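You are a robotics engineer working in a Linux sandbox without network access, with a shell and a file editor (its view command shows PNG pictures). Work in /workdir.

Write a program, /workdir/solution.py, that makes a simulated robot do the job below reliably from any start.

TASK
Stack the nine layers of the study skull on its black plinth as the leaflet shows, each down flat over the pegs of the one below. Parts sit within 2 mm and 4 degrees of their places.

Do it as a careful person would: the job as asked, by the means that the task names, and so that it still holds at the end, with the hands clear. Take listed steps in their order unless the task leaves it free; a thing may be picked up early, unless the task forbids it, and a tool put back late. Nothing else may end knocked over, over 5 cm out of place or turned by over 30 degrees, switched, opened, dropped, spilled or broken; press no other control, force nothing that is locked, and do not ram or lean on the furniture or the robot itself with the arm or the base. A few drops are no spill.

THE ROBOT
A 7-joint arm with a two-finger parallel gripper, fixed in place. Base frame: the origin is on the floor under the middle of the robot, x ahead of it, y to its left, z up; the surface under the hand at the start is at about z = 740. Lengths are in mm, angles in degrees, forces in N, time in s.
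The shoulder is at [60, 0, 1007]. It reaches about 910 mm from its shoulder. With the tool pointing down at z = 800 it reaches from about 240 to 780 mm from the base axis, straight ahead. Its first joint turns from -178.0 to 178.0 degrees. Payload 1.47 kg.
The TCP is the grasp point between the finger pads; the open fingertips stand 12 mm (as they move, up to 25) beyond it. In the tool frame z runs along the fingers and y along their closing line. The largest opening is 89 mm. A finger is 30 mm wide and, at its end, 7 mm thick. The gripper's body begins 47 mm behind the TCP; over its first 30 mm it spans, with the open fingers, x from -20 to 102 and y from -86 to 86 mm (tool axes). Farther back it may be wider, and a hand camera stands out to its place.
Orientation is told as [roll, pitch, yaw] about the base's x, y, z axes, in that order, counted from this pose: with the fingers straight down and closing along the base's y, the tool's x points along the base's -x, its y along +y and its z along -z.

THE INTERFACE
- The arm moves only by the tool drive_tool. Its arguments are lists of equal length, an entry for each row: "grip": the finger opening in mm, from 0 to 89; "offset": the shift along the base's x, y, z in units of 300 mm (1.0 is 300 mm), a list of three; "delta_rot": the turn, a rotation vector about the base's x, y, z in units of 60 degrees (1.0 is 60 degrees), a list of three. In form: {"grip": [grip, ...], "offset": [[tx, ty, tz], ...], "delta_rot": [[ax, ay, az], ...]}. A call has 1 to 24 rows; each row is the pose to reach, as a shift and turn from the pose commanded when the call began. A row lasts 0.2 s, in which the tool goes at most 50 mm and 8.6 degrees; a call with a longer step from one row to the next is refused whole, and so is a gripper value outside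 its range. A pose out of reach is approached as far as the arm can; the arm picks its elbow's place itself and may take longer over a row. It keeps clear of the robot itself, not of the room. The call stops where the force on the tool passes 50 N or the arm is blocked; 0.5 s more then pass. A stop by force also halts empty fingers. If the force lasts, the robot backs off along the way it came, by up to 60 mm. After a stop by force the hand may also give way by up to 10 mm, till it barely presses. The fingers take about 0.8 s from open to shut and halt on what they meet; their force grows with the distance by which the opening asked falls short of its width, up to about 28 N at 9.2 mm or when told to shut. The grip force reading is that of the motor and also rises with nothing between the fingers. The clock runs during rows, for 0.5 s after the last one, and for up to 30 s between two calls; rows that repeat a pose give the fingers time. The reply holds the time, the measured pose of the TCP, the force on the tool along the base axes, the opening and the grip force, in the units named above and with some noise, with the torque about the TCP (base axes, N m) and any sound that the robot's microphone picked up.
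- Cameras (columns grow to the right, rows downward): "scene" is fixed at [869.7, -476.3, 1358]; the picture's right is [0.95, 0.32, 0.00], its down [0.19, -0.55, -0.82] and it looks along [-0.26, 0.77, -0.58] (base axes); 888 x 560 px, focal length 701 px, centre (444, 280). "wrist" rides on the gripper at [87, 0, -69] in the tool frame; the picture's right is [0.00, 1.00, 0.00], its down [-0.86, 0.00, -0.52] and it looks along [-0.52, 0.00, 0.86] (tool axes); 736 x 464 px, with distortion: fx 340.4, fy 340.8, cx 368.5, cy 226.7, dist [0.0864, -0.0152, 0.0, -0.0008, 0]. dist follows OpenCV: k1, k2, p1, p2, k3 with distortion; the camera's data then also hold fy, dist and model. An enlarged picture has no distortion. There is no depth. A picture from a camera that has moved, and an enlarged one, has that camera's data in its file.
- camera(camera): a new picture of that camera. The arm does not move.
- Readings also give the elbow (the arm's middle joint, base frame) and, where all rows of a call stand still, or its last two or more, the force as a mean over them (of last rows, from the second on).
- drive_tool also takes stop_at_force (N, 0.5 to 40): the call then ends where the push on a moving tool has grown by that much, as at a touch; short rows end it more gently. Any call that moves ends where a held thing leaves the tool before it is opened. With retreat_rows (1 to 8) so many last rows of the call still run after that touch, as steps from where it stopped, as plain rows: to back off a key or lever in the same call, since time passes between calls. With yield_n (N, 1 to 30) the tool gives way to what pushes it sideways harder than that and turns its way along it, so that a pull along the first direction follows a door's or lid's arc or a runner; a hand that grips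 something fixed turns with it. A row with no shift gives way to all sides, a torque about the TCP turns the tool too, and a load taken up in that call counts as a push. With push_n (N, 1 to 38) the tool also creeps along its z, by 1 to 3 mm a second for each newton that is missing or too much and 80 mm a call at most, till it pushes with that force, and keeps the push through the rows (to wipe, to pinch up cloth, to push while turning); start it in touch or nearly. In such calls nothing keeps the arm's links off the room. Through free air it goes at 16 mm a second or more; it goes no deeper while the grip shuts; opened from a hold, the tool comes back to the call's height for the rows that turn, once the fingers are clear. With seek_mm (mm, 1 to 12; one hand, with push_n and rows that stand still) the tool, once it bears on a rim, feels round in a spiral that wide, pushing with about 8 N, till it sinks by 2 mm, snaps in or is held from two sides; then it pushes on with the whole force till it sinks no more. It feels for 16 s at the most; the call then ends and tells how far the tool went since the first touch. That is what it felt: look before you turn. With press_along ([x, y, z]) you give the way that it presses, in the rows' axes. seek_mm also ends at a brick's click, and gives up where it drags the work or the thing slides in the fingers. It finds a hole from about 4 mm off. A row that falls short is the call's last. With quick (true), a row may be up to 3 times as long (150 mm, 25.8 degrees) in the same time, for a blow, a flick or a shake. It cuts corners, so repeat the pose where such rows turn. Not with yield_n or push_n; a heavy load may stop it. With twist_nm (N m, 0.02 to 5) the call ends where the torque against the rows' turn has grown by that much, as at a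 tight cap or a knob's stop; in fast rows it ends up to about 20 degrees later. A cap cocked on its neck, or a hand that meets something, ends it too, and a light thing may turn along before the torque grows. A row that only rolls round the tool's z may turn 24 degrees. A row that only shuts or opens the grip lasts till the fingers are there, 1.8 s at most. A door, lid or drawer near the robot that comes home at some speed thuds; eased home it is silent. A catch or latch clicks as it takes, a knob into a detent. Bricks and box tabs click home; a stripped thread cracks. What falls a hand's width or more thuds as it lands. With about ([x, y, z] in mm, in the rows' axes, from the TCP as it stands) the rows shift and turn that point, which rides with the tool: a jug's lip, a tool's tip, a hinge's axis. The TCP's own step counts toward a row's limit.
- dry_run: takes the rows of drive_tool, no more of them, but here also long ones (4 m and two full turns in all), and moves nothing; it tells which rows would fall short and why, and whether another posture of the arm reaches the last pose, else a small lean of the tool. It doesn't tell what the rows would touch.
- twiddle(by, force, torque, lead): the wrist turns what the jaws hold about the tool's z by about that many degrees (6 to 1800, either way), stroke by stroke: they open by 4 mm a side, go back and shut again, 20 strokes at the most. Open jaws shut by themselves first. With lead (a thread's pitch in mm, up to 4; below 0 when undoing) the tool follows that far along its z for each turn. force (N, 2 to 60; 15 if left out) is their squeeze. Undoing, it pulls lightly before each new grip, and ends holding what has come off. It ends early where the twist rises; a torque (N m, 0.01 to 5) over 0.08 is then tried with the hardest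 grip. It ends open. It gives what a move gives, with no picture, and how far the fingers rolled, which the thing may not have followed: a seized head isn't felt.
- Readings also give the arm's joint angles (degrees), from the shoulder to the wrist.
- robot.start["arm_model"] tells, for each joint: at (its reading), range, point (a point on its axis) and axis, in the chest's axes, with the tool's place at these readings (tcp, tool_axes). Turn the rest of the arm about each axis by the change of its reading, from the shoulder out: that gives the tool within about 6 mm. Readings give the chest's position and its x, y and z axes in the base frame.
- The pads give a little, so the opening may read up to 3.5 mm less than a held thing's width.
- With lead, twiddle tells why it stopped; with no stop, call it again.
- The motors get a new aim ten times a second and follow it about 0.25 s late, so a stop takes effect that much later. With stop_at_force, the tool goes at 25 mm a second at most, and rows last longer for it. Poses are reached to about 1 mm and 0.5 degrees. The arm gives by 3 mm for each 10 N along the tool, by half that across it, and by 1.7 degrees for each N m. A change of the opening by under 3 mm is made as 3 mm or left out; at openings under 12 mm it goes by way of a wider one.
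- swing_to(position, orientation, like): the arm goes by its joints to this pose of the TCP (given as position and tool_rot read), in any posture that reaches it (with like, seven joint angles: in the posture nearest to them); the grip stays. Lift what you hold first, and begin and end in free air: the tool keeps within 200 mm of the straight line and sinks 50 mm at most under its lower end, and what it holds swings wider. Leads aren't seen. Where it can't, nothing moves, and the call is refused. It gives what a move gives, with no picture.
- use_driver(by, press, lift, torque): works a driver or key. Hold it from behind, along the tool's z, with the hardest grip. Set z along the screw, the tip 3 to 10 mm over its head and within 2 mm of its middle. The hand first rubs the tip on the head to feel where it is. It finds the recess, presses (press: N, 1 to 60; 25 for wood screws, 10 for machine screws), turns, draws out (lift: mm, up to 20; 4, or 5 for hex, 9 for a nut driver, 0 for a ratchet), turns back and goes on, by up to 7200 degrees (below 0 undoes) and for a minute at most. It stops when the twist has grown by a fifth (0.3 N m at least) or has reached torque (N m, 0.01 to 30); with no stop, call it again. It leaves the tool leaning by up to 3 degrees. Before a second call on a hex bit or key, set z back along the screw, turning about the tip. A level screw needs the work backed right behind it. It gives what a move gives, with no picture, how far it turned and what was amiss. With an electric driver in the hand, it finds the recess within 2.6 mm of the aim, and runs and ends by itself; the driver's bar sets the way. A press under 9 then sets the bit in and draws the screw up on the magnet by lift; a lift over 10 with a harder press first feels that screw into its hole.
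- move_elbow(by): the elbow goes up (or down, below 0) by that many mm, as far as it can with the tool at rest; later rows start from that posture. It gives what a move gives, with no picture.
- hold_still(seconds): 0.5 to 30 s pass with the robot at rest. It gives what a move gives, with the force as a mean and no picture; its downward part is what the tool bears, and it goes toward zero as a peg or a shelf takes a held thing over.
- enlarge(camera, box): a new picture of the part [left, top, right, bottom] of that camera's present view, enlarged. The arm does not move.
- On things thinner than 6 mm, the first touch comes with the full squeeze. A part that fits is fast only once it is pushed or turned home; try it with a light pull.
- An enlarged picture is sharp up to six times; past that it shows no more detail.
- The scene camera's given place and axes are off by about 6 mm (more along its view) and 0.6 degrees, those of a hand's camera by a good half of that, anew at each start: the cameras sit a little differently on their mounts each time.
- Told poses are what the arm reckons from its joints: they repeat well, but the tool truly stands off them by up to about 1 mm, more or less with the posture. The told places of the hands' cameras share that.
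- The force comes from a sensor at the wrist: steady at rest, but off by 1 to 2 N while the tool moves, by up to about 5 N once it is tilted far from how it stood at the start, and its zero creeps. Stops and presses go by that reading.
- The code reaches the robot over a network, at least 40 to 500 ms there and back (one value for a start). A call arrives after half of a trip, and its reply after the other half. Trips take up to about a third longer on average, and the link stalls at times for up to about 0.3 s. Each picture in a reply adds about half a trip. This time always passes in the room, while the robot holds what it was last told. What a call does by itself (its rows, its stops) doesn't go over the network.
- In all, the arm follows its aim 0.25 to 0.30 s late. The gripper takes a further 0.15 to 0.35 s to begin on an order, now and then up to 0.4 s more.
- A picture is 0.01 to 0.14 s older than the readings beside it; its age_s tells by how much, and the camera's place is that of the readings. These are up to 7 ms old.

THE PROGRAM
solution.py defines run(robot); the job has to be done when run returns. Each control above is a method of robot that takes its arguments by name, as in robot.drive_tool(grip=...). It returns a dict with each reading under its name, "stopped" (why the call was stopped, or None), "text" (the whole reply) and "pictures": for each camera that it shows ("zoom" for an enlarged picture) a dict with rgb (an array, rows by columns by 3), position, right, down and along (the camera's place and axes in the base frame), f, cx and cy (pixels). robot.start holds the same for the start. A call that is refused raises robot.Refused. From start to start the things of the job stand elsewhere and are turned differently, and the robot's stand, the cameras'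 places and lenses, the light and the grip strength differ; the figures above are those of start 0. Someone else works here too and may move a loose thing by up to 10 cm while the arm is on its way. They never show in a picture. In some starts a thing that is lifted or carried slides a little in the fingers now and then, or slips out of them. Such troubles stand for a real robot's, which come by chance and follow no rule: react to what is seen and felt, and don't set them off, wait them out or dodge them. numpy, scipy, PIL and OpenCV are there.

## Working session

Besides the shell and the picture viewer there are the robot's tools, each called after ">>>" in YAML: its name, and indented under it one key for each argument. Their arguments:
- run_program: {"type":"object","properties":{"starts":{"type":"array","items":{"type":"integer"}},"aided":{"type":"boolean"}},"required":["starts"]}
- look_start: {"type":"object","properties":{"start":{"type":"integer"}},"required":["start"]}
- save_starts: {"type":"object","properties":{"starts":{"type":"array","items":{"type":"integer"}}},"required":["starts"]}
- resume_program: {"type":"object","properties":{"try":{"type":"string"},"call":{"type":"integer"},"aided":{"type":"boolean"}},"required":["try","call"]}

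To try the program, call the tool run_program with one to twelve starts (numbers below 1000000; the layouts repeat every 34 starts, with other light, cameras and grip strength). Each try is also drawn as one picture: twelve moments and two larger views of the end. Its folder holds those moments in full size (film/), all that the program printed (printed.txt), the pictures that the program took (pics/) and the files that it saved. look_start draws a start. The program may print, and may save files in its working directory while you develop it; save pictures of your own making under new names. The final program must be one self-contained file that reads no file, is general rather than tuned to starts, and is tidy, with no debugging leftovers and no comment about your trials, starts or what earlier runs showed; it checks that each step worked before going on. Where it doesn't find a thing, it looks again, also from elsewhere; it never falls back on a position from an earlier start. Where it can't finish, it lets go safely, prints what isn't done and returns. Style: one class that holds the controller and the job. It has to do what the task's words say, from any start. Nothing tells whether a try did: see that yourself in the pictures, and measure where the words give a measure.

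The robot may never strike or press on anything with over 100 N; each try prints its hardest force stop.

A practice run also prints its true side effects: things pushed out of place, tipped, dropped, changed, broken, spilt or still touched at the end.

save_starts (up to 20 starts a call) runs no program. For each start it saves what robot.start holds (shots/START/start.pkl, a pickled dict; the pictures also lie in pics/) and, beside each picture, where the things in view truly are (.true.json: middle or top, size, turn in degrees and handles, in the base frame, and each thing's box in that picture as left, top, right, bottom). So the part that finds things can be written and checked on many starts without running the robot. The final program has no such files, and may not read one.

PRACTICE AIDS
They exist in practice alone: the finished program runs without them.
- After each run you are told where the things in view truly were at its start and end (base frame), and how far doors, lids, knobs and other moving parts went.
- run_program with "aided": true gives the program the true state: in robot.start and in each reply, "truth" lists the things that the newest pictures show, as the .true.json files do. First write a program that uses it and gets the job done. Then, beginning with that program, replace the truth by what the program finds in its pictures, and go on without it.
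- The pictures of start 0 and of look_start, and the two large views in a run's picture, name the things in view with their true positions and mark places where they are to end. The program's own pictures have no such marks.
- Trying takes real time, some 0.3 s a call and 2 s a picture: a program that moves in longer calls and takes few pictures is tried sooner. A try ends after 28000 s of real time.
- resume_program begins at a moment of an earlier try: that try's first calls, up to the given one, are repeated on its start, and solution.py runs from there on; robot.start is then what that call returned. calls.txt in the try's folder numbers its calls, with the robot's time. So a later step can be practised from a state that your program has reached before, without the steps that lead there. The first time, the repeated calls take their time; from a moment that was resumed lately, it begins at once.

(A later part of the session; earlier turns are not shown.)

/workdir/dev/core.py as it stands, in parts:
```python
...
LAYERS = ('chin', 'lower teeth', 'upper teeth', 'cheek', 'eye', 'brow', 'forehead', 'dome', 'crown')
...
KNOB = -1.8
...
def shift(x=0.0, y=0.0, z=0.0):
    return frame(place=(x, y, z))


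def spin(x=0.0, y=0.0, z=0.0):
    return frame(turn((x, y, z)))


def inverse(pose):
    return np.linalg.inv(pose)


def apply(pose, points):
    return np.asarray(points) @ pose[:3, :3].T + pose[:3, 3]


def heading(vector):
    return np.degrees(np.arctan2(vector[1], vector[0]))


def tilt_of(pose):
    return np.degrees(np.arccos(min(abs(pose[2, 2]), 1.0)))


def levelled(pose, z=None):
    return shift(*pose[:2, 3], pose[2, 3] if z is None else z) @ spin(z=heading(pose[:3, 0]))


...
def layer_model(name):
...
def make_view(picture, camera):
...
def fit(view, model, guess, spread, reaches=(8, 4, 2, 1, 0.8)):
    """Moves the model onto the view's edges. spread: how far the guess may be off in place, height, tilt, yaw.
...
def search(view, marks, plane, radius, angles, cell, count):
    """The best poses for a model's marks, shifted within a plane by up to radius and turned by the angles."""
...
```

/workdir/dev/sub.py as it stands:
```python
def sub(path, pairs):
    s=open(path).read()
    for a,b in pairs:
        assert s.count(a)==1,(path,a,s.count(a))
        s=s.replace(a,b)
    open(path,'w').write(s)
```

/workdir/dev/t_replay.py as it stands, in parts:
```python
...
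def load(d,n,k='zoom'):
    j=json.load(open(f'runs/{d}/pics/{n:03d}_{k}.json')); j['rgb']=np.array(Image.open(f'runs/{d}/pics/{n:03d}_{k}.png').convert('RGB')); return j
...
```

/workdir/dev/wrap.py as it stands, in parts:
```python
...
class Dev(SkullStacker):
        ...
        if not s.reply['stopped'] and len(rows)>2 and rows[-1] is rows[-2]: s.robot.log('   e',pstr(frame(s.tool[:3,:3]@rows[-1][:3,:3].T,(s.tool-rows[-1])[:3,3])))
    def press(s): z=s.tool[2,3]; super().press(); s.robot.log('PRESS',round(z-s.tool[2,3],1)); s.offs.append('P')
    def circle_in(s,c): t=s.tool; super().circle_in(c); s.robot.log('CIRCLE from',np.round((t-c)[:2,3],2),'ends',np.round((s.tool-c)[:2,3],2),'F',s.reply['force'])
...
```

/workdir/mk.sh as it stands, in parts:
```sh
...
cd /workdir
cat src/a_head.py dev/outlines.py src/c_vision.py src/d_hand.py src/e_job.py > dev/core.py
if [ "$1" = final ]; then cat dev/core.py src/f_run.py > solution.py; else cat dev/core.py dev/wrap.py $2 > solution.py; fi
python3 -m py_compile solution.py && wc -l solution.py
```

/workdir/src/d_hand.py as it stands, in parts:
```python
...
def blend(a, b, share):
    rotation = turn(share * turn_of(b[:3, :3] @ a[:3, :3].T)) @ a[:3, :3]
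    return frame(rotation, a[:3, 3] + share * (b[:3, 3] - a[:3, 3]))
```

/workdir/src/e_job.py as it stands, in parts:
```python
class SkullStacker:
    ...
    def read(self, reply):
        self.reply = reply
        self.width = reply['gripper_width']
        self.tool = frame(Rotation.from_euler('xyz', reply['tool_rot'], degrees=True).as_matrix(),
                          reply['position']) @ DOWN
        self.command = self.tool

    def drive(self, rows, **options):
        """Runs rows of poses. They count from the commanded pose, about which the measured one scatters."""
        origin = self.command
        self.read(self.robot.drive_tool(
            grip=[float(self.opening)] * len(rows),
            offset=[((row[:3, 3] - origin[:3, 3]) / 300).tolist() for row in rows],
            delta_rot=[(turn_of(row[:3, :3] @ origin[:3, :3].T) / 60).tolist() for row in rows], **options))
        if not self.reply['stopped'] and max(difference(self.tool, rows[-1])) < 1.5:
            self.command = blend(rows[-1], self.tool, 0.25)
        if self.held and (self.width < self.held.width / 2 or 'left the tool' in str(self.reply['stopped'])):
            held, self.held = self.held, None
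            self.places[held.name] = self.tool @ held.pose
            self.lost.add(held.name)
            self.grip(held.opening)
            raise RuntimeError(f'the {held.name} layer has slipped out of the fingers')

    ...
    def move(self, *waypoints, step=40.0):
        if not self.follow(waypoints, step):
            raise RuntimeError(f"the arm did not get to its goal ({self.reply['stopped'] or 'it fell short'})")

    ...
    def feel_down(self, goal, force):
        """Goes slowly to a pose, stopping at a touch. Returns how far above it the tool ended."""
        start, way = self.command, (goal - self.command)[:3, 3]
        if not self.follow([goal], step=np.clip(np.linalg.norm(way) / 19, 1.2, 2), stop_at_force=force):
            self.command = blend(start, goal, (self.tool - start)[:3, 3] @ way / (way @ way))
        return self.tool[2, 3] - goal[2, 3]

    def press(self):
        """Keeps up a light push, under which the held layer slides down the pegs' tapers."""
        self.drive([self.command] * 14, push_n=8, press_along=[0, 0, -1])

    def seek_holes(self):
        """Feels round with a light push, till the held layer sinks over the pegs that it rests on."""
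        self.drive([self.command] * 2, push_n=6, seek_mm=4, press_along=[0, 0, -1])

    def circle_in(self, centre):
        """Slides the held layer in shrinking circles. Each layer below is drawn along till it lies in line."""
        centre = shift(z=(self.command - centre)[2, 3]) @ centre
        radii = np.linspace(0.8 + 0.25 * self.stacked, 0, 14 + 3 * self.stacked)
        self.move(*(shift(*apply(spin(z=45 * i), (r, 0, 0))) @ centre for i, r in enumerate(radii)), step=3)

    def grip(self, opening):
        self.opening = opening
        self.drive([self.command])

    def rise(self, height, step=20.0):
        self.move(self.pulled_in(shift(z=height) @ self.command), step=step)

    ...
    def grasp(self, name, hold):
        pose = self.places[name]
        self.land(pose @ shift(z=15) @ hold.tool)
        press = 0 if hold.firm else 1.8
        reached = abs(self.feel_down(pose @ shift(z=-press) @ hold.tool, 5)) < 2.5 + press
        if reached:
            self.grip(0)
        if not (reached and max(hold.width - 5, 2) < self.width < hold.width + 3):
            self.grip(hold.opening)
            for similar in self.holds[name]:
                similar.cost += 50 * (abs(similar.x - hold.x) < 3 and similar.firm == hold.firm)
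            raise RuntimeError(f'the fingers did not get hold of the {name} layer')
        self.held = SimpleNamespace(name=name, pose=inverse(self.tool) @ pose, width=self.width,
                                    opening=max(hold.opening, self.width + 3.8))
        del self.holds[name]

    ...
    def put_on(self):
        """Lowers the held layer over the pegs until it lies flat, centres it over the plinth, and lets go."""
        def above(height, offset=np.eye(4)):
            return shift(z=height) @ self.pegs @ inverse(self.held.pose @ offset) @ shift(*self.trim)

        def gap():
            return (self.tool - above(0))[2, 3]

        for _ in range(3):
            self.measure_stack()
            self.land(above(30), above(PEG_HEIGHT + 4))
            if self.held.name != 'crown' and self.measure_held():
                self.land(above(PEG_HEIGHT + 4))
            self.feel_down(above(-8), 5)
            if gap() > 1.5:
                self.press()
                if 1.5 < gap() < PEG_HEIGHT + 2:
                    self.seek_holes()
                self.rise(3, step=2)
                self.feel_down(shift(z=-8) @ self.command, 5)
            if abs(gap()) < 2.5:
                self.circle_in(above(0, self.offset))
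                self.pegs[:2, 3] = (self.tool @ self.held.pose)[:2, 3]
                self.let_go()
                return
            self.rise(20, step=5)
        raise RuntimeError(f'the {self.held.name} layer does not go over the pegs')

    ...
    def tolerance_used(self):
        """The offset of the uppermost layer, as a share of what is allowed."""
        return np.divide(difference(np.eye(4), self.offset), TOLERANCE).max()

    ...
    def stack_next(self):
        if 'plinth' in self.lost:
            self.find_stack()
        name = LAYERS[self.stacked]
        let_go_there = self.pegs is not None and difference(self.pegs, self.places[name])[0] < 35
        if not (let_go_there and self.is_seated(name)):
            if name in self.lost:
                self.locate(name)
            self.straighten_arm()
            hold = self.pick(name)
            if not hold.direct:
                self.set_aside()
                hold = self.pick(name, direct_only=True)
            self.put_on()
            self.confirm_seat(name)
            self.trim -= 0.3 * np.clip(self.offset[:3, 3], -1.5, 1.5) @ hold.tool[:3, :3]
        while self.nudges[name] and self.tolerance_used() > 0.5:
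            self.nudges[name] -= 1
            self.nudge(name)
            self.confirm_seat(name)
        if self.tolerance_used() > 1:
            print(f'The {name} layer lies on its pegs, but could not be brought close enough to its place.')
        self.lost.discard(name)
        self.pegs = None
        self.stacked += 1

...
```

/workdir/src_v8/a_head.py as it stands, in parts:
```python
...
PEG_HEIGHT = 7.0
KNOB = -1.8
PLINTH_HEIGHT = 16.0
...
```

```bash
cd /workdir && grep -n "PRESS" -B9 -A12 runs/051_start267/trace.txt | grep -v "   e " | cut -c1-175 | sed 's/ q \[[^]]*\]//; s/mean force/mf/' | head -44; grep -n "TROUBLE" -B9 -A3 runs/051_start226/trace.txt | grep -v "   e " | cut -c1-215 | sed 's/mean force.*//' | head -30
```

```text
82-   . 52 drive 8 119.3 [404.4, -91.0, 787.6] [0.0, 0.1, -178.1] F [0.1, 0.1, -0.5] w 71.6 ff 23.2  mf: [0.12, 0.05, -0.63]
84- M 12 measure_held chin sup 0.99 sc 0.81 vs guess [0.17, -0.15, 0.16][0.02, 0.01, -0.08] z 765.74 tilt 0.29
85-   . 54 drive 4 121.0 [403.5, -91.5, 787.1] [0.5, 0.1, -178.2] F [-0.1, 0.1, -0.8] w 71.6 ff 23.5  mf: [-0.13, 0.21, -0.83]
87-   . 55 drive 18 123.8 [404.1, -91.8, 778.2] [0.5, 0.1, -178.1] F [0.1, 0.1, 0.1] w 71.6 ff 23.9 stopped in row 11: the force on the tool c
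88- feel_down left 9.56 xy [ 0.09 -0.32]
89-   . 56 drive 14 127.2 [404.2, -91.8, 778.2] [0.6, 0.1, -178.2] F [-3.2, -0.4, 7.2] w 71.6 ff 23.9  mf: [-3.04, 0.69, 7.13]
91:PRESS 0.0
92-   . 57 drive 2 144.1 [402.0, -89.0, 776.4] [0.4, 0.2, -177.5] F [0.3, 3.0, 3.4] w 72.4 ff 24.0  mf: [-0.87, 0.1, 5.16] the tool we
93-   T moved plinth [390.0, -94.0, 751.0] 92.0 -> [386.0, -91.0, 751.0] 92.0 0
94-SEEK ['the tool went since the first touch: [-2.4, 2.9, -1.6]'] None
95-   . 58 drive 4 145.5 [401.0, -89.2, 778.6] [0.4, -0.3, -176.5] F [-0.3, 0.2, -0.8] w 72.4 ff 24.3  mf: [0.07, 0.47, -0.89]
97-   . 59 drive 9 147.0 [401.0, -89.2, 776.3] [0.4, -0.3, -176.5] F [-0.6, 0.7, 0.4] w 72.4 ff 24.2 stopped in row 5: the force on the tool c
98- feel_down left 5.1 xy [-0.75 -0.15]
99-   . 60 drive 17 151.1 [402.9, -91.6, 776.8] [0.1, -0.1, -177.4] F [-1.4, 2.7, 1.2] w 72.4 ff 23.6  mf: [-1.38, 2.69, 1.31]
101-CIRCLE from [-3.01  2.28] ends [-1.11 -0.12] F [-1.4, 2.7, 1.2]
102-   . 61 drive 1 152.3 [403.4, -91.7, 776.2] [0.1, -0.1, -177.4] F [-0.1, 0.1, 0.1] w 86.4 ff 0.0  mf: [-0.64, 0.78, 0.35]
103-   . 62 drive 8 154.6 [402.9, -92.0, 802.7] [0.1, -0.1, -177.4] F [0.0, 0.2, -0.1] w 86.4 ff 0.0  mf: [-0.03, 0.23, 0.01]
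--
132-   . 79 drive 7 185.7 [347.3, -94.4, 810.8] [0.0, 16.1, -177.9] F [0.1, 0.3, -0.6] w 14.5 ff 24.5  mf: [0.08, 0.24, -0.73]
134- M 20 measure_held lower teeth sup 0.96 sc 0.70 vs guess [0.31, -0.23, 0.05][-0.02, 0.04, -0.04] z 778.17 tilt 0.13
135-   . 81 drive 4 187.4 [347.0, -94.5, 810.9] [0.0, 16.1, -177.7] F [-0.1, 0.2, -0.9] w 14.5 ff 24.1  mf: [-0.07, 0.21, -0.95]
137-   . 82 drive 18 189.4 [347.6, -94.9, 807.1] [0.0, 16.1, -177.7] F [0.1, 0.2, 0.3] w 14.5 ff 24.0 stopped in row 7: the force on the too
138- feel_down left 15.23 xy [ 0.41 -0.43]
139-   . 83 drive 14 192.8 [348.9, -95.4, 807.1] [0.1, 16.4, -177.7] F [0.6, -0.6, 5.1] w 14.5 ff 24.1  mf: [-0.62, 0.34, 7.0]
141:PRESS 0.0
142-   . 84 drive 2 195.7 [347.8, -92.8, 800.1] [0.1, 15.9, -177.6] F [1.1, 0.4, 0.8] w 14.5 ff 23.7 stopped in row 2: it sank and bears agai
143-SEEK ['the tool went since the first touch: [-0.9, 2.6, -7.0]'] stopped in row 2: it sank and bears again, or is held from two sides; the commanded pose is now the measure
144-   . 85 drive 4 197.2 [347.7, -92.9, 802.7] [0.1, 15.9, -177.6] F [0.7, 0.3, -0.9] w 14.5 ff 23.9  mf: [0.65, 0.14, -0.89]
146-   . 86 drive 9 198.9 [348.6, -93.4, 800.2] [0.1, 15.9, -177.6] F [-0.1, 0.4, 0.4] w 14.5 ff 23.8 stopped in row 6: the force on the tool
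147- feel_down left 5.2 xy [ 0.83 -0.58]
148-   . 87 drive 19 203.4 [347.4, -94.0, 800.2] [0.0, 15.9, -177.5] F [1.2, 2.9, 0.0] w 14.5 ff 23.5  mf: [1.11, 2.92, -0.16]
150-CIRCLE from [1.71 0.97] ends [0.51 0.37] F [1.2, 2.9, 0.0]
151-   . 88 drive 1 204.9 [347.4, -94.0, 800.2] [0.0, 15.9, -177.5] F [0.2, 0.4, -0.1] w 18.0 ff 0.0  mf: [0.33, 0.72, -0.02]
152-   . 89 drive 8 207.2 [346.9, -94.7, 826.1] [0.1, 15.9, -177.5] F [-0.1, 0.1, -0.2] w 18.0 ff 0.2  mf: [0.0, 0.23, -0.19]
--
258-   . 149 drive 7 318.3 [364.7, -94.9, 840.9] [0.0, -0.1, -177.5] F [-0.1, 0.0, -0.8] w 13.9 ff 23.6  mf: [-0.08, -0.14, -0.61]
260- M 44 measure_held eye sup 0.97 sc 0.56 vs guess [0.05, -0.37, 0.04][-0.08, -0.01, -0.04] z 812.16 tilt 0.09
261-   . 151 drive 4 320.0 [364.7, -94.5, 841.5] [0.1, 0.0, -177.3] F [0.3, -0.1, -1.0] w 13.9 ff 24.2  mf: [0.24, -0.07, -0.98]
263-   . 152 drive 18 322.0 [364.6, -94.6, 836.4] [0.0, 0.0, -177.3] F [0.4, 0.4, -0.5] w 13.9 ff 23.7 stopped in row 7: the force on the to
264- feel_down left 14.07 xy [ 0.07 -0.42]
265-   . 153 drive 14 325.4 [365.0, -94.8, 829.6] [0.1, -0.3, -177.4] F [-0.5, 1.0, 6.9] w 13.9 ff 24.1  mf: [-0.55, 1.11, 6.21]
267:PRESS 6.8
268-   . 154 drive 4 326.9 [364.6, -94.8, 829.6] [0.1, -0.2, -177.4] F [0.4, 0.3, 2.6] w 13.9 ff 24.2  mf: [0.56, 0.26, 2.68]
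270-   . 155 drive 9 328.2 [365.0, -94.6, 829.6] [0.1, -0.3, -177.4] F [-0.1, 0.2, 0.4] w 13.9 ff 24.0 stopped in row 3: the force on the to
57-   T moved chin [416.0, -431.0, 757.0] -86.0 -> [412.0, -461.0, 757.0] -84.0 0
59-   . 37 drive 15 106.8 [402.8, -432.7, 771.9] [-0.1, 0.0, 3.5] F [-0.4, -0.4, 3.2] w 86.5 ff 0.9 q [-23, 36, -31, 108, 26, 44, 108]  
61- feel_down left 2.21 xy [ 0.49 -0.58]
62-   . 38 drive 1 109.1 [405.0, -437.9, 783.6] [-0.5, -0.2, 3.5] F [0.0, -0.6, 20.5] w 6.0 ff 25.9 q [-23, 35, -32, 107, 25, 45, 108]  
63-   T moved chin [413.0, -461.0, 757.0] -84.0 -> [419.0, -437.0, 757.0] -65.0 0
64-   . 39 drive 1 111.4 [405.4, -438.0, 783.0] [-0.5, 0.0, 3.5] F [0.1, -0.4, 0.0] w 86.5 ff 0.1 q [-23, 35, -32, 107, 25, 45, 108]  
65-   T moved chin [419.0, -437.0, 757.0] -65.0 -> [418.0, -431.0, 757.0] -67.0 0
66:TROUBLE
67-   . 40 drive 6 113.5 [402.7, -431.8, 794.8] [-0.1, 0.0, 3.8] F [0.3, -0.3, -0.3] w 86.5 ff 0.0 q [-22, 33, -33, 108, 24, 46, 109]  
69:TROUBLE
70-   . 41 drive 6 115.6 [402.4, -431.9, 819.9] [0.0, 0.0, 3.8] F [0.7, 0.0, -0.5] w 86.5 ff 0.1 q [-21, 30, -34, 107, 22, 49, 110]  
72-   . 42 drive 14 119.4 [326.8, -337.3, 1080.1] [-0.1, 0.0, 3.7] F [0.1, -0.2, -0.1] w 86.5 ff 0.0 q [-9, -12, -38, 109, -8, 81, 131]  
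```

```bash
cd /workdir && cat > dev/t_const.py <<'EOF'
import sys,pickle,glob; sys.path.insert(0,'dev')
from core import *
from multiprocessing import Pool
def wrap(a): return (a+180)%360-180
M={n:layer_model(n) for n in LAYERS}
def one(d):
    out=[]; ok=False
    try: R=pickle.load(open(d,'rb'))
    except Exception: return out
    for r in R:
        if not isinstance(r,dict) or 'who' not in r: continue
        if r['name']=='chin': ok=True
        if not ok or r['who']!='sight' or r['found'] is None or r['name'] not in r.get('truth',{}): continue
        t=r['truth'][r['name']]
        if t['tilt']>0: continue
        v=make_view(dict(rgb=cv2.imdecode(r['pic'],1),f=r['f'],cx=r['centre'][0],cy=r['centre'][1]),r['camera']); v.free=cv2.imdecode(r['free'],0)
        f=fit(v,M[r['name']],levelled(r['found']),(10,10,0.3,15))
        c=apply(inverse(levelled(f.pose)),t['centre'])[:2]; y=wrap(t['yaw']-90-heading(f.pose[:3,0]))
        if abs(y)<5 and np.abs(c).max()<20: out.append((r['name'],tuple(t['centre']),c[0],c[1],y))
    return out
if __name__=='__main__':
    A=sum(Pool(4).map(one,sorted(glob.glob('runs/0[1-9]*/rec.pkl'))),[])
    for n in LAYERS:
        g={}
        for a in A:
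            if a[0]==n: g.setdefault(a[1],[]).append(a[2:])
        v=np.array([np.median(x,0) for x in g.values()]); print(n[:7].ljust(8),len(v),'mean',v.mean(0).round(2),'med',np.median(v,0).round(2),'sd',v.std(0).round(2))
EOF
nproc; time python3 dev/t_const.py; grep -n "'crown'" -A4 dev/outlines.py
```

```text
2
chin     43 mean [ 8.67  0.06 -0.04] med [ 8.62  0.09 -0.07] sd [0.63 0.57 0.28]
lower t  38 mean [11.51  0.13  0.05] med [11.74  0.12  0.05] sd [0.76 0.49 0.25]
upper t  67 mean [-4.36  0.15  0.03] med [-4.27  0.05  0.03] sd [0.85 0.79 0.28]
cheek    39 mean [2.03 0.08 0.07] med [2.08 0.02 0.03] sd [0.72 0.78 0.31]
eye      36 mean [-11.88  -0.22   0.05] med [-1.197e+01 -2.900e-01 -1.000e-02] sd [0.54 0.42 0.3 ]
brow     45 mean [ 0.01 -0.24 -0.04] med [ 0.03 -0.33 -0.01] sd [0.6 0.6 0.3]
forehea  29 mean [-14.37   0.06   0.13] med [-14.44   0.04   0.18] sd [0.58 0.7  0.25]
dome     28 mean [0.15 0.2  0.15] med [0.1  0.29 0.15] sd [0.41 0.53 0.26]
crown    37 mean [-4.15  0.22  0.78] med [-4.2   0.24  0.76] sd [0.58 0.62 0.31]
63:    'crown': dict(
64-        foot="""-28,292 -77,284 -153,260 -174,245 -196,243 -222,224 -241,220 -288,193 -330,157 -371,100 -384,66 -390,26
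65-            -387,-44 -377,-78 -366,-105 -351,-131 -322,-167 -284,-199 -245,-219 -225,-227 -202,-226 -187,-243 -114,-274
66-            -64,-285 10,-292 61,-285 96,-274 135,-256 183,-224 218,-183 249,-126 269,-75 274,-33 273,40 263,93 239,151
67-            223,177 195,212 142,255 99,277 78,283 27,291 -27,293""")}
real	0m10.532s
user	0m17.520s
sys	0m2.233s
```

```bash
cd /workdir && cat > dev/t_knob.py <<'EOF'
import sys,pickle,glob; sys.path.insert(0,'dev')
from core import *
m=layer_model('crown'); foot=m[m[:,2]<1]; knob=m[m[:,2]>1]
A=[];B=[];seen=set()
for d in sorted(glob.glob('runs/0[1-9]*/rec.pkl')):
    try: R=pickle.load(open(d,'rb'))
    except Exception: continue
    for r in R:
        if not isinstance(r,dict) or r.get('who')!='sight' or r['name']!='crown' or r['found'] is None: continue
        if tilt_of(r['found'])>1.5: continue
        v=make_view(dict(rgb=cv2.imdecode(r['pic'],1),f=r['f'],cx=r['centre'][0],cy=r['centre'][1]),r['camera']); v.free=cv2.imdecode(r['free'],0)
        f=fit(v,foot,levelled(r['found']),(10,10,0.02,15))
        if f.support<0.8: continue
        k=fit(v,knob,f.pose,(5,0.02,0.02,0.01))
        e=(inverse(f.pose)@k.pose)[:2,3]; eye=apply(inverse(f.pose),v.camera[:3,3])-[KNOB,0,26]; s=eye[:2]/eye[2]
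        A+=[[1,0,s[0],-s[1]],[0,1,s[1],s[0]]]; B+=list(e)
A=np.array(A);B=np.array(B); x=np.linalg.lstsq(A,B,rcond=None)[0]; print(len(B)//2,x.round(2),(B-A@x).std().round(2),'slope',np.hypot(A[:,2],A[:,3]).mean().round(2))
EOF
python3 dev/t_knob.py; sed -n 1,40p dev/t_bias3.py
```

```text
73 [-0.23  0.09 -0.11  0.03] 0.22 slope 0.67
import sys,glob,pickle,re,numpy as np
sys.path.insert(0,'dev')
from core import *
C=dict(zip(LAYERS,(8.5,11.5,-4.2,2.2,-11.7,0,-14,.2,-4.2)))
H=np.array([11.2*(i+1) for i in range(8)]+[112.])
rows=[]
for d in sorted(sum((glob.glob(f'runs/{n}_*') for n in sys.argv[1:]),[])):
    try:
        if 'All nine' not in open(d+'/printed.txt').read(): continue
        rec=pickle.load(open(d+'/rec.pkl','rb'))
    except Exception as e: continue
    tr=open(d+'/trace.txt').read(); m={}
    for n,x,y in re.findall(r'SEATED (.*?) True \[(.*?), (.*?),',tr): m[n]=(float(x),float(y))
    e=[]
    for i,n in enumerate(LAYERS):
        k=[k for k,r in enumerate(rec) if r['who']=='match_on_pegs' and r['name']==n][-1]
        T=rec[k]['truth']; p=T['plinth']
        P=shift(*p['centre'][:2])@spin(z=p['yaw']-90)@shift(-7)
        e.append(apply(inverse(P@seat(i)@shift(C[n])),T[n]['centre'])[:2])
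    view=heading((inverse(P)@rec[k]['tool'])[:3,0]); az=heading(P[:3,3]-[60,0,0]); 
    r=np.array(e)-np.array([m[n] for n in LAYERS]); b,a=np.polyfit(H,r,1)
    mo=re.findall(r'MOUNT (.*)',tr)[-1]
    print(d[5:],'view',round(view),'r',round(np.hypot(*P[:2,3])),'a',a.round(1),'slope*100',(100*b).round(1),'crown',(r[8]-a-b*112).round(1),mo)
    rows.append((r,np.cos(np.radians(view)),b*100,apply(spin(z=heading(P[:3,0])-az),[*(b*100),0])[:2]))
R=np.array([r[0] for r in rows]); S=np.array([r[1] for r in rows]); B=np.array([r[2] for r in rows])
R0=R-R[:,:3].mean(1,keepdims=True)
print('mean',R.mean(0).round(2).tolist())
for s in (1,-1):
    k=S*s>0; print(s,k.sum(),R[k].mean(0).round(2).tolist(),'slope',B[k].mean(0).round(2),B[k].std(0).round(2))
print('radial frame',np.mean([r[3] for r in rows],0).round(2),np.std([r[3] for r in rows],0).round(2))
```

```bash
cd /workdir && cat > solution.py <<'EOF'
import numpy as np
def run(robot):
    def go(rows,tag='',**k):
        r=robot.drive_tool(grip=[0]*len(rows),offset=[(np.array(x[:3])/300).tolist() for x in rows],delta_rot=[[0,0,x[3]/60 if len(x)>3 else 0] for x in rows],**k)
        print(tag,r['clock'],r['position'],r['tool_rot'],r['force'],r['gripper_width'],r['stopped'])
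        return r
    print(robot.start['position'])
    go([[r*np.cos(i*np.pi/4),r*np.sin(i*np.pi/4),0] for i,r in enumerate(np.linspace(1.8,0,22))],'push6',push_n=6,press_along=[0,0,-1])
    go([[0,0,0]]*3,'still')
    go([[0,0,2]]*3,'up2')
EOF
```

```text
(no output)
```

>>> resume_program:
  try: "051_start267"
  call: 55
  aided: true

```text
start 267: the program ran to its end; ended at 131 s after 3 calls; force stops 0; side effects: ls layer1 is still touched; picture: runs/052_start267/film.png
truly, at the start (base frame, mm): skull plinth middle [390.0, -94.0, 751.0], turned 92.0 degrees; chin layer middle [319.0, -256.0, 757.0], turned 96.0 degrees; lower teeth layer middle [594.0, 104.0, 757.0], turned 16.0 degrees; upper teeth layer middle [550.0, -389.0, 757.0], turned 8.0 degrees; cheek layer middle [523.0, -255.0, 757.0], turned -89.0 degrees; eye layer middle [323.0, 69.0, 757.0], turned 121.0 degrees; brow layer middle [349.0, -408.0, 757.0], turned -110.0 degrees; forehead layer middle [527.0, 266.0, 757.0], turned 165.0 degrees; dome layer middle [306.0, 217.0, 756.0], turned -90.0 degrees; crown layer middle [339.0, 309.0, 754.0], turned -65.0 degrees; skull board middle [427.0, 157.0, 744.0], turned -90.0 degrees; yellow t-shirt middle [532.0, 484.0, 775.0], its own corners (two of the hem, then the upper outer ends) [[507.0, 544.0, 741.0], [554.0, 493.0, 741.0], [520.0, 381.0, 742.0], [492.0, 460.0, 741.0]], the middle of its top edge [511.0, 468.0, 817.0], 17% lying open; skull leaflet middle [783.0, -72.0, 873.0], turned -86.0 degrees
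truly, at the end (base frame, mm): skull plinth middle [390.0, -94.0, 751.0], turned 92.0 degrees; chin layer middle [391.0, -94.0, 765.0], turned 92.0 degrees; lower teeth layer middle [594.0, 104.0, 757.0], turned 16.0 degrees; upper teeth layer middle [550.0, -389.0, 757.0], turned 8.0 degrees; cheek layer middle [523.0, -255.0, 757.0], turned -89.0 degrees; eye layer middle [323.0, 69.0, 757.0], turned 121.0 degrees; brow layer middle [332.0, -354.0, 757.0], turned -110.0 degrees; forehead layer middle [527.0, 266.0, 757.0], turned 165.0 degrees; dome layer middle [306.0, 217.0, 756.0], turned -90.0 degrees; layer board middle [435.0, -315.0, 744.0], turned -89.0 degrees; skull board middle [427.0, 157.0, 744.0], turned -90.0 degrees; skull leaflet middle [783.0, -72.0, 873.0], turned -86.0 degrees
[404.4, -91.7, 778.3]
push6 128.8 [404.6, -91.7, 778.3] [0.5, 0.2, -178.1] [-2.0, 0.9, 5.0] 71.6 None
still 130.1 [404.6, -91.7, 778.3] [0.6, 0.1, -178.1] [-1.4, -0.6, 4.0] 71.6 None
up2 131.3 [403.9, -91.6, 778.3] [0.6, 0.1, -178.2] [-0.3, 0.1, -0.1] 71.6 None
```

>>> resume_program:
  try: "051_start267"
  call: 82
  aided: true

```text
start 267: the program ran to its end; ended at 197 s after 3 calls; force stops 0; side effects: ls layer2 is still touched; picture: runs/053_start267/film.png
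truly, at the start (base frame, mm): skull plinth middle [390.0, -94.0, 751.0], turned 92.0 degrees; chin layer middle [319.0, -256.0, 757.0], turned 96.0 degrees; lower teeth layer middle [594.0, 104.0, 757.0], turned 16.0 degrees; upper teeth layer middle [550.0, -389.0, 757.0], turned 8.0 degrees; cheek layer middle [523.0, -255.0, 757.0], turned -89.0 degrees; eye layer middle [323.0, 69.0, 757.0], turned 121.0 degrees; brow layer middle [349.0, -408.0, 757.0], turned -110.0 degrees; forehead layer middle [527.0, 266.0, 757.0], turned 165.0 degrees; dome layer middle [306.0, 217.0, 756.0], turned -90.0 degrees; crown layer middle [339.0, 309.0, 754.0], turned -65.0 degrees; skull board middle [427.0, 157.0, 744.0], turned -90.0 degrees; yellow t-shirt middle [532.0, 484.0, 775.0], its own corners (two of the hem, then the upper outer ends) [[507.0, 544.0, 741.0], [554.0, 493.0, 741.0], [520.0, 381.0, 742.0], [492.0, 460.0, 741.0]], the middle of its top edge [511.0, 468.0, 817.0], 17% lying open; skull leaflet middle [783.0, -72.0, 873.0], turned -86.0 degrees
truly, at the end (base frame, mm): skull plinth middle [386.0, -94.0, 751.0], turned 93.0 degrees; chin layer middle [387.0, -95.0, 765.0], turned 93.0 degrees; lower teeth layer middle [379.0, -95.0, 776.0], turned 93.0 degrees; upper teeth layer middle [550.0, -389.0, 757.0], turned 8.0 degrees; cheek layer middle [523.0, -255.0, 757.0], turned -89.0 degrees; eye layer middle [323.0, 69.0, 757.0], turned 121.0 degrees; brow layer middle [332.0, -354.0, 757.0], turned -110.0 degrees; forehead layer middle [527.0, 266.0, 757.0], turned 165.0 degrees; crown layer middle [339.0, 309.0, 754.0], turned -65.0 degrees; layer board middle [435.0, -315.0, 744.0], turned -89.0 degrees; skull board middle [427.0, 157.0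, 744.0], turned -90.0 degrees; skull leaflet middle [783.0, -72.0, 873.0], turned -86.0 degrees
[347.7, -94.9, 807.2]
push6 194.4 [347.7, -94.7, 800.2] [0.2, 15.9, -177.5] [-2.2, 2.2, 7.3] 14.5 None
still 195.6 [347.7, -94.7, 800.2] [0.2, 15.9, -177.5] [-2.1, 2.4, 7.2] 14.5 None
up2 196.9 [347.7, -94.7, 800.2] [0.2, 15.9, -177.5] [0.1, 0.7, 0.5] 14.5 None
```

```bash
cd /workdir && cp dev/outlines.py dev/outlines_v3.py && cat > /tmp/e.py <<'EOF'
import sys,re,textwrap; sys.path.insert(0,'dev')
import numpy as np
from sub import sub
s=open('dev/outlines.py').read()
i=s.index("'crown': dict("); m=re.search(r'foot="""(.*?)"""',s[i:],re.S)
P=np.array([p.split(',') for p in m.group(1).split()],float); a=np.radians(-0.85)
P=np.rint(P@np.array([[np.cos(a),np.sin(a)],[-np.sin(a),np.cos(a)]])).astype(int)
t=textwrap.fill('foot="""'+' '.join(f'{x},{y}' for x,y in P)+'""")}',118,initial_indent=' '*8,subsequent_indent=' '*12,break_on_hyphens=False)
open('dev/outlines.py','w').write(s[:i]+"'crown': dict(\n"+t+'\n')
sub('src/a_head.py',[('KNOB = -1.8','KNOB = -2.1')])
sub('src/d_hand.py',[('''a[:3, 3] + share * (b[:3, 3] - a[:3, 3]))
''','''a[:3, 3] + share * (b[:3, 3] - a[:3, 3]))


def spiral(centre, radius, count):
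    """Poses on level circles that shrink to their centre."""
    return [shift(*apply(spin(z=45 * i), (r, 0, 0))) @ centre for i, r in enumerate(np.linspace(radius, 0, count))]
''')])
sub('src/e_job.py',[
('''    def press(self):
        """Keeps up a light push, under which the held layer slides down the pegs' tapers."""
        self.drive([self.command] * 14, push_n=8, press_along=[0, 0, -1])

    def seek_holes(self):
        """Feels round with a light push, till the held layer sinks over the pegs that it rests on."""
''','''    def wiggle_down(self):
        """Wiggles the held layer under a light push, so that it slides down the pegs' tapers."""
        self.drive(spiral(self.command, 1.8, 22), push_n=6, press_along=[0, 0, -1])
        self.rise(2)

    def seek_holes(self):
        """Feels farther round, till the held layer sinks over the pegs that it rests on."""
'''),
('''        radii = np.linspace(0.8 + 0.25 * self.stacked, 0, 14 + 3 * self.stacked)
        self.move(*(shift(*apply(spin(z=45 * i), (r, 0, 0))) @ centre for i, r in enumerate(radii)), step=3)
''','''        self.move(*spiral(centre, 0.8 + 0.25 * self.stacked, 14 + 3 * self.stacked), step=3)
'''),
('''                self.press()
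                if 1.5 < gap() < PEG_HEIGHT + 2:
                    self.seek_holes()
                self.rise(3, step=2)
                self.feel_down(shift(z=-8) @ self.command, 5)
''','''                self.wiggle_down()
            if abs(gap() - PEG_HEIGHT) < 3:
                self.seek_holes()
'''),
('''        if self.held and (self.width < self.held.width / 2 or 'left the tool' in str(self.reply['stopped'])):
''','''        if self.held and (2 * self.width < self.held.width + self.opening
                          or 'left the tool' in str(self.reply['stopped'])):
'''),
('''            self.grip(0)
        if not (reached''','''            self.grip(max(hold.width - 14, 0))
        if not (reached'''),
('self.tolerance_used() > 0.5:','self.tolerance_used() > 0.4:'),
])
sub('dev/wrap.py',[("def press(s): z=s.tool[2,3]; super().press();","def wiggle_down(s): z=s.tool[2,3]; super().wiggle_down();"),
("C=dict(zip(LAYERS,(8.5,11.5,-4.2,2.2,-11.7,0,-14,.2,-4.2)))","C=dict(zip(LAYERS,((8.65,0),(11.6,.1),(-4.3,.1),(2.05,0),(-11.9,-.25),(0,-.3),(-14.35,0),(.15,.2),(-4.2,.3))))"),("shift(C[n])","shift(*C[n])")])
sub('dev/t_state.py',[("C=dict(zip(LAYERS,(8.5,11.5,-4.2,2.2,-11.7,0,-14,.2,-4.2)))","C=dict(zip(LAYERS,((8.65,0),(11.6,.1),(-4.3,.1),(2.05,0),(-11.9,-.25),(0,-.3),(-14.35,0),(.15,.2),(-4.2,.3))))"),("shift(C[n])","shift(*C[n])")])
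EOF
python3 /tmp/e.py && ./mk.sh && python3 dev/t_const.py | tail -1; tail -6 dev/outlines.py
cat > dev/chk.py <<'EOF'
import sys, numpy as np
C=np.array(((8.65,0),(11.6,.1),(-4.3,.1),(2.05,0),(-11.9,-.25),(0,-.3),(-14.35,0),(.15,.2),(-4.2,.3)))
EXP=[complex(x-7-11*(i%2),y) for i,(x,y) in enumerate(C)]
for line in sys.stdin:
    if not line.strip(): continue
    s,rest=line.split(':'); parts=[p.split() for p in rest.split(';')]
    px,py,pa=map(float,parts[0]); a=np.radians(pa-90); out=[]; ang=[]
    for e,p in zip(EXP,parts[1:]):
        if not p: out.append(np.nan); continue
        x,y,t=map(float,p); out.append(abs(complex(x-px,y-py)-e*np.exp(1j*a))); ang.append(abs((t-pa+180)%360-180))
    print(s,np.round(out,1),'max',round(np.nanmax(out),1),'deg',max(ang))
EOF
```

```text
1322 solution.py
crown    37 mean [-4.13  0.29 -0.06] med [-4.21  0.28 -0.08] sd [0.58 0.61 0.31]
            -154,356 -261,310 -290,294 -358,237 -382,210 -407,176 -426,138 -441,99 -452,55 -456,-17"""),
    'crown': dict(
        foot="""-24,292 -73,285 -149,262 -170,248 -192,246 -219,227 -238,224 -285,197 -328,162 -369,105 -383,72
            -390,32 -388,-38 -378,-72 -368,-100 -353,-126 -324,-162 -287,-195 -248,-215 -228,-224 -205,-223 -191,-240
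            -118,-272 -68,-284 6,-292 57,-286 92,-275 131,-258 180,-227 215,-186 247,-130 268,-79 273,-37 274,36
            264,89 241,147 226,174 198,209 146,253 103,276 82,282 31,291 -23,293""")}
```

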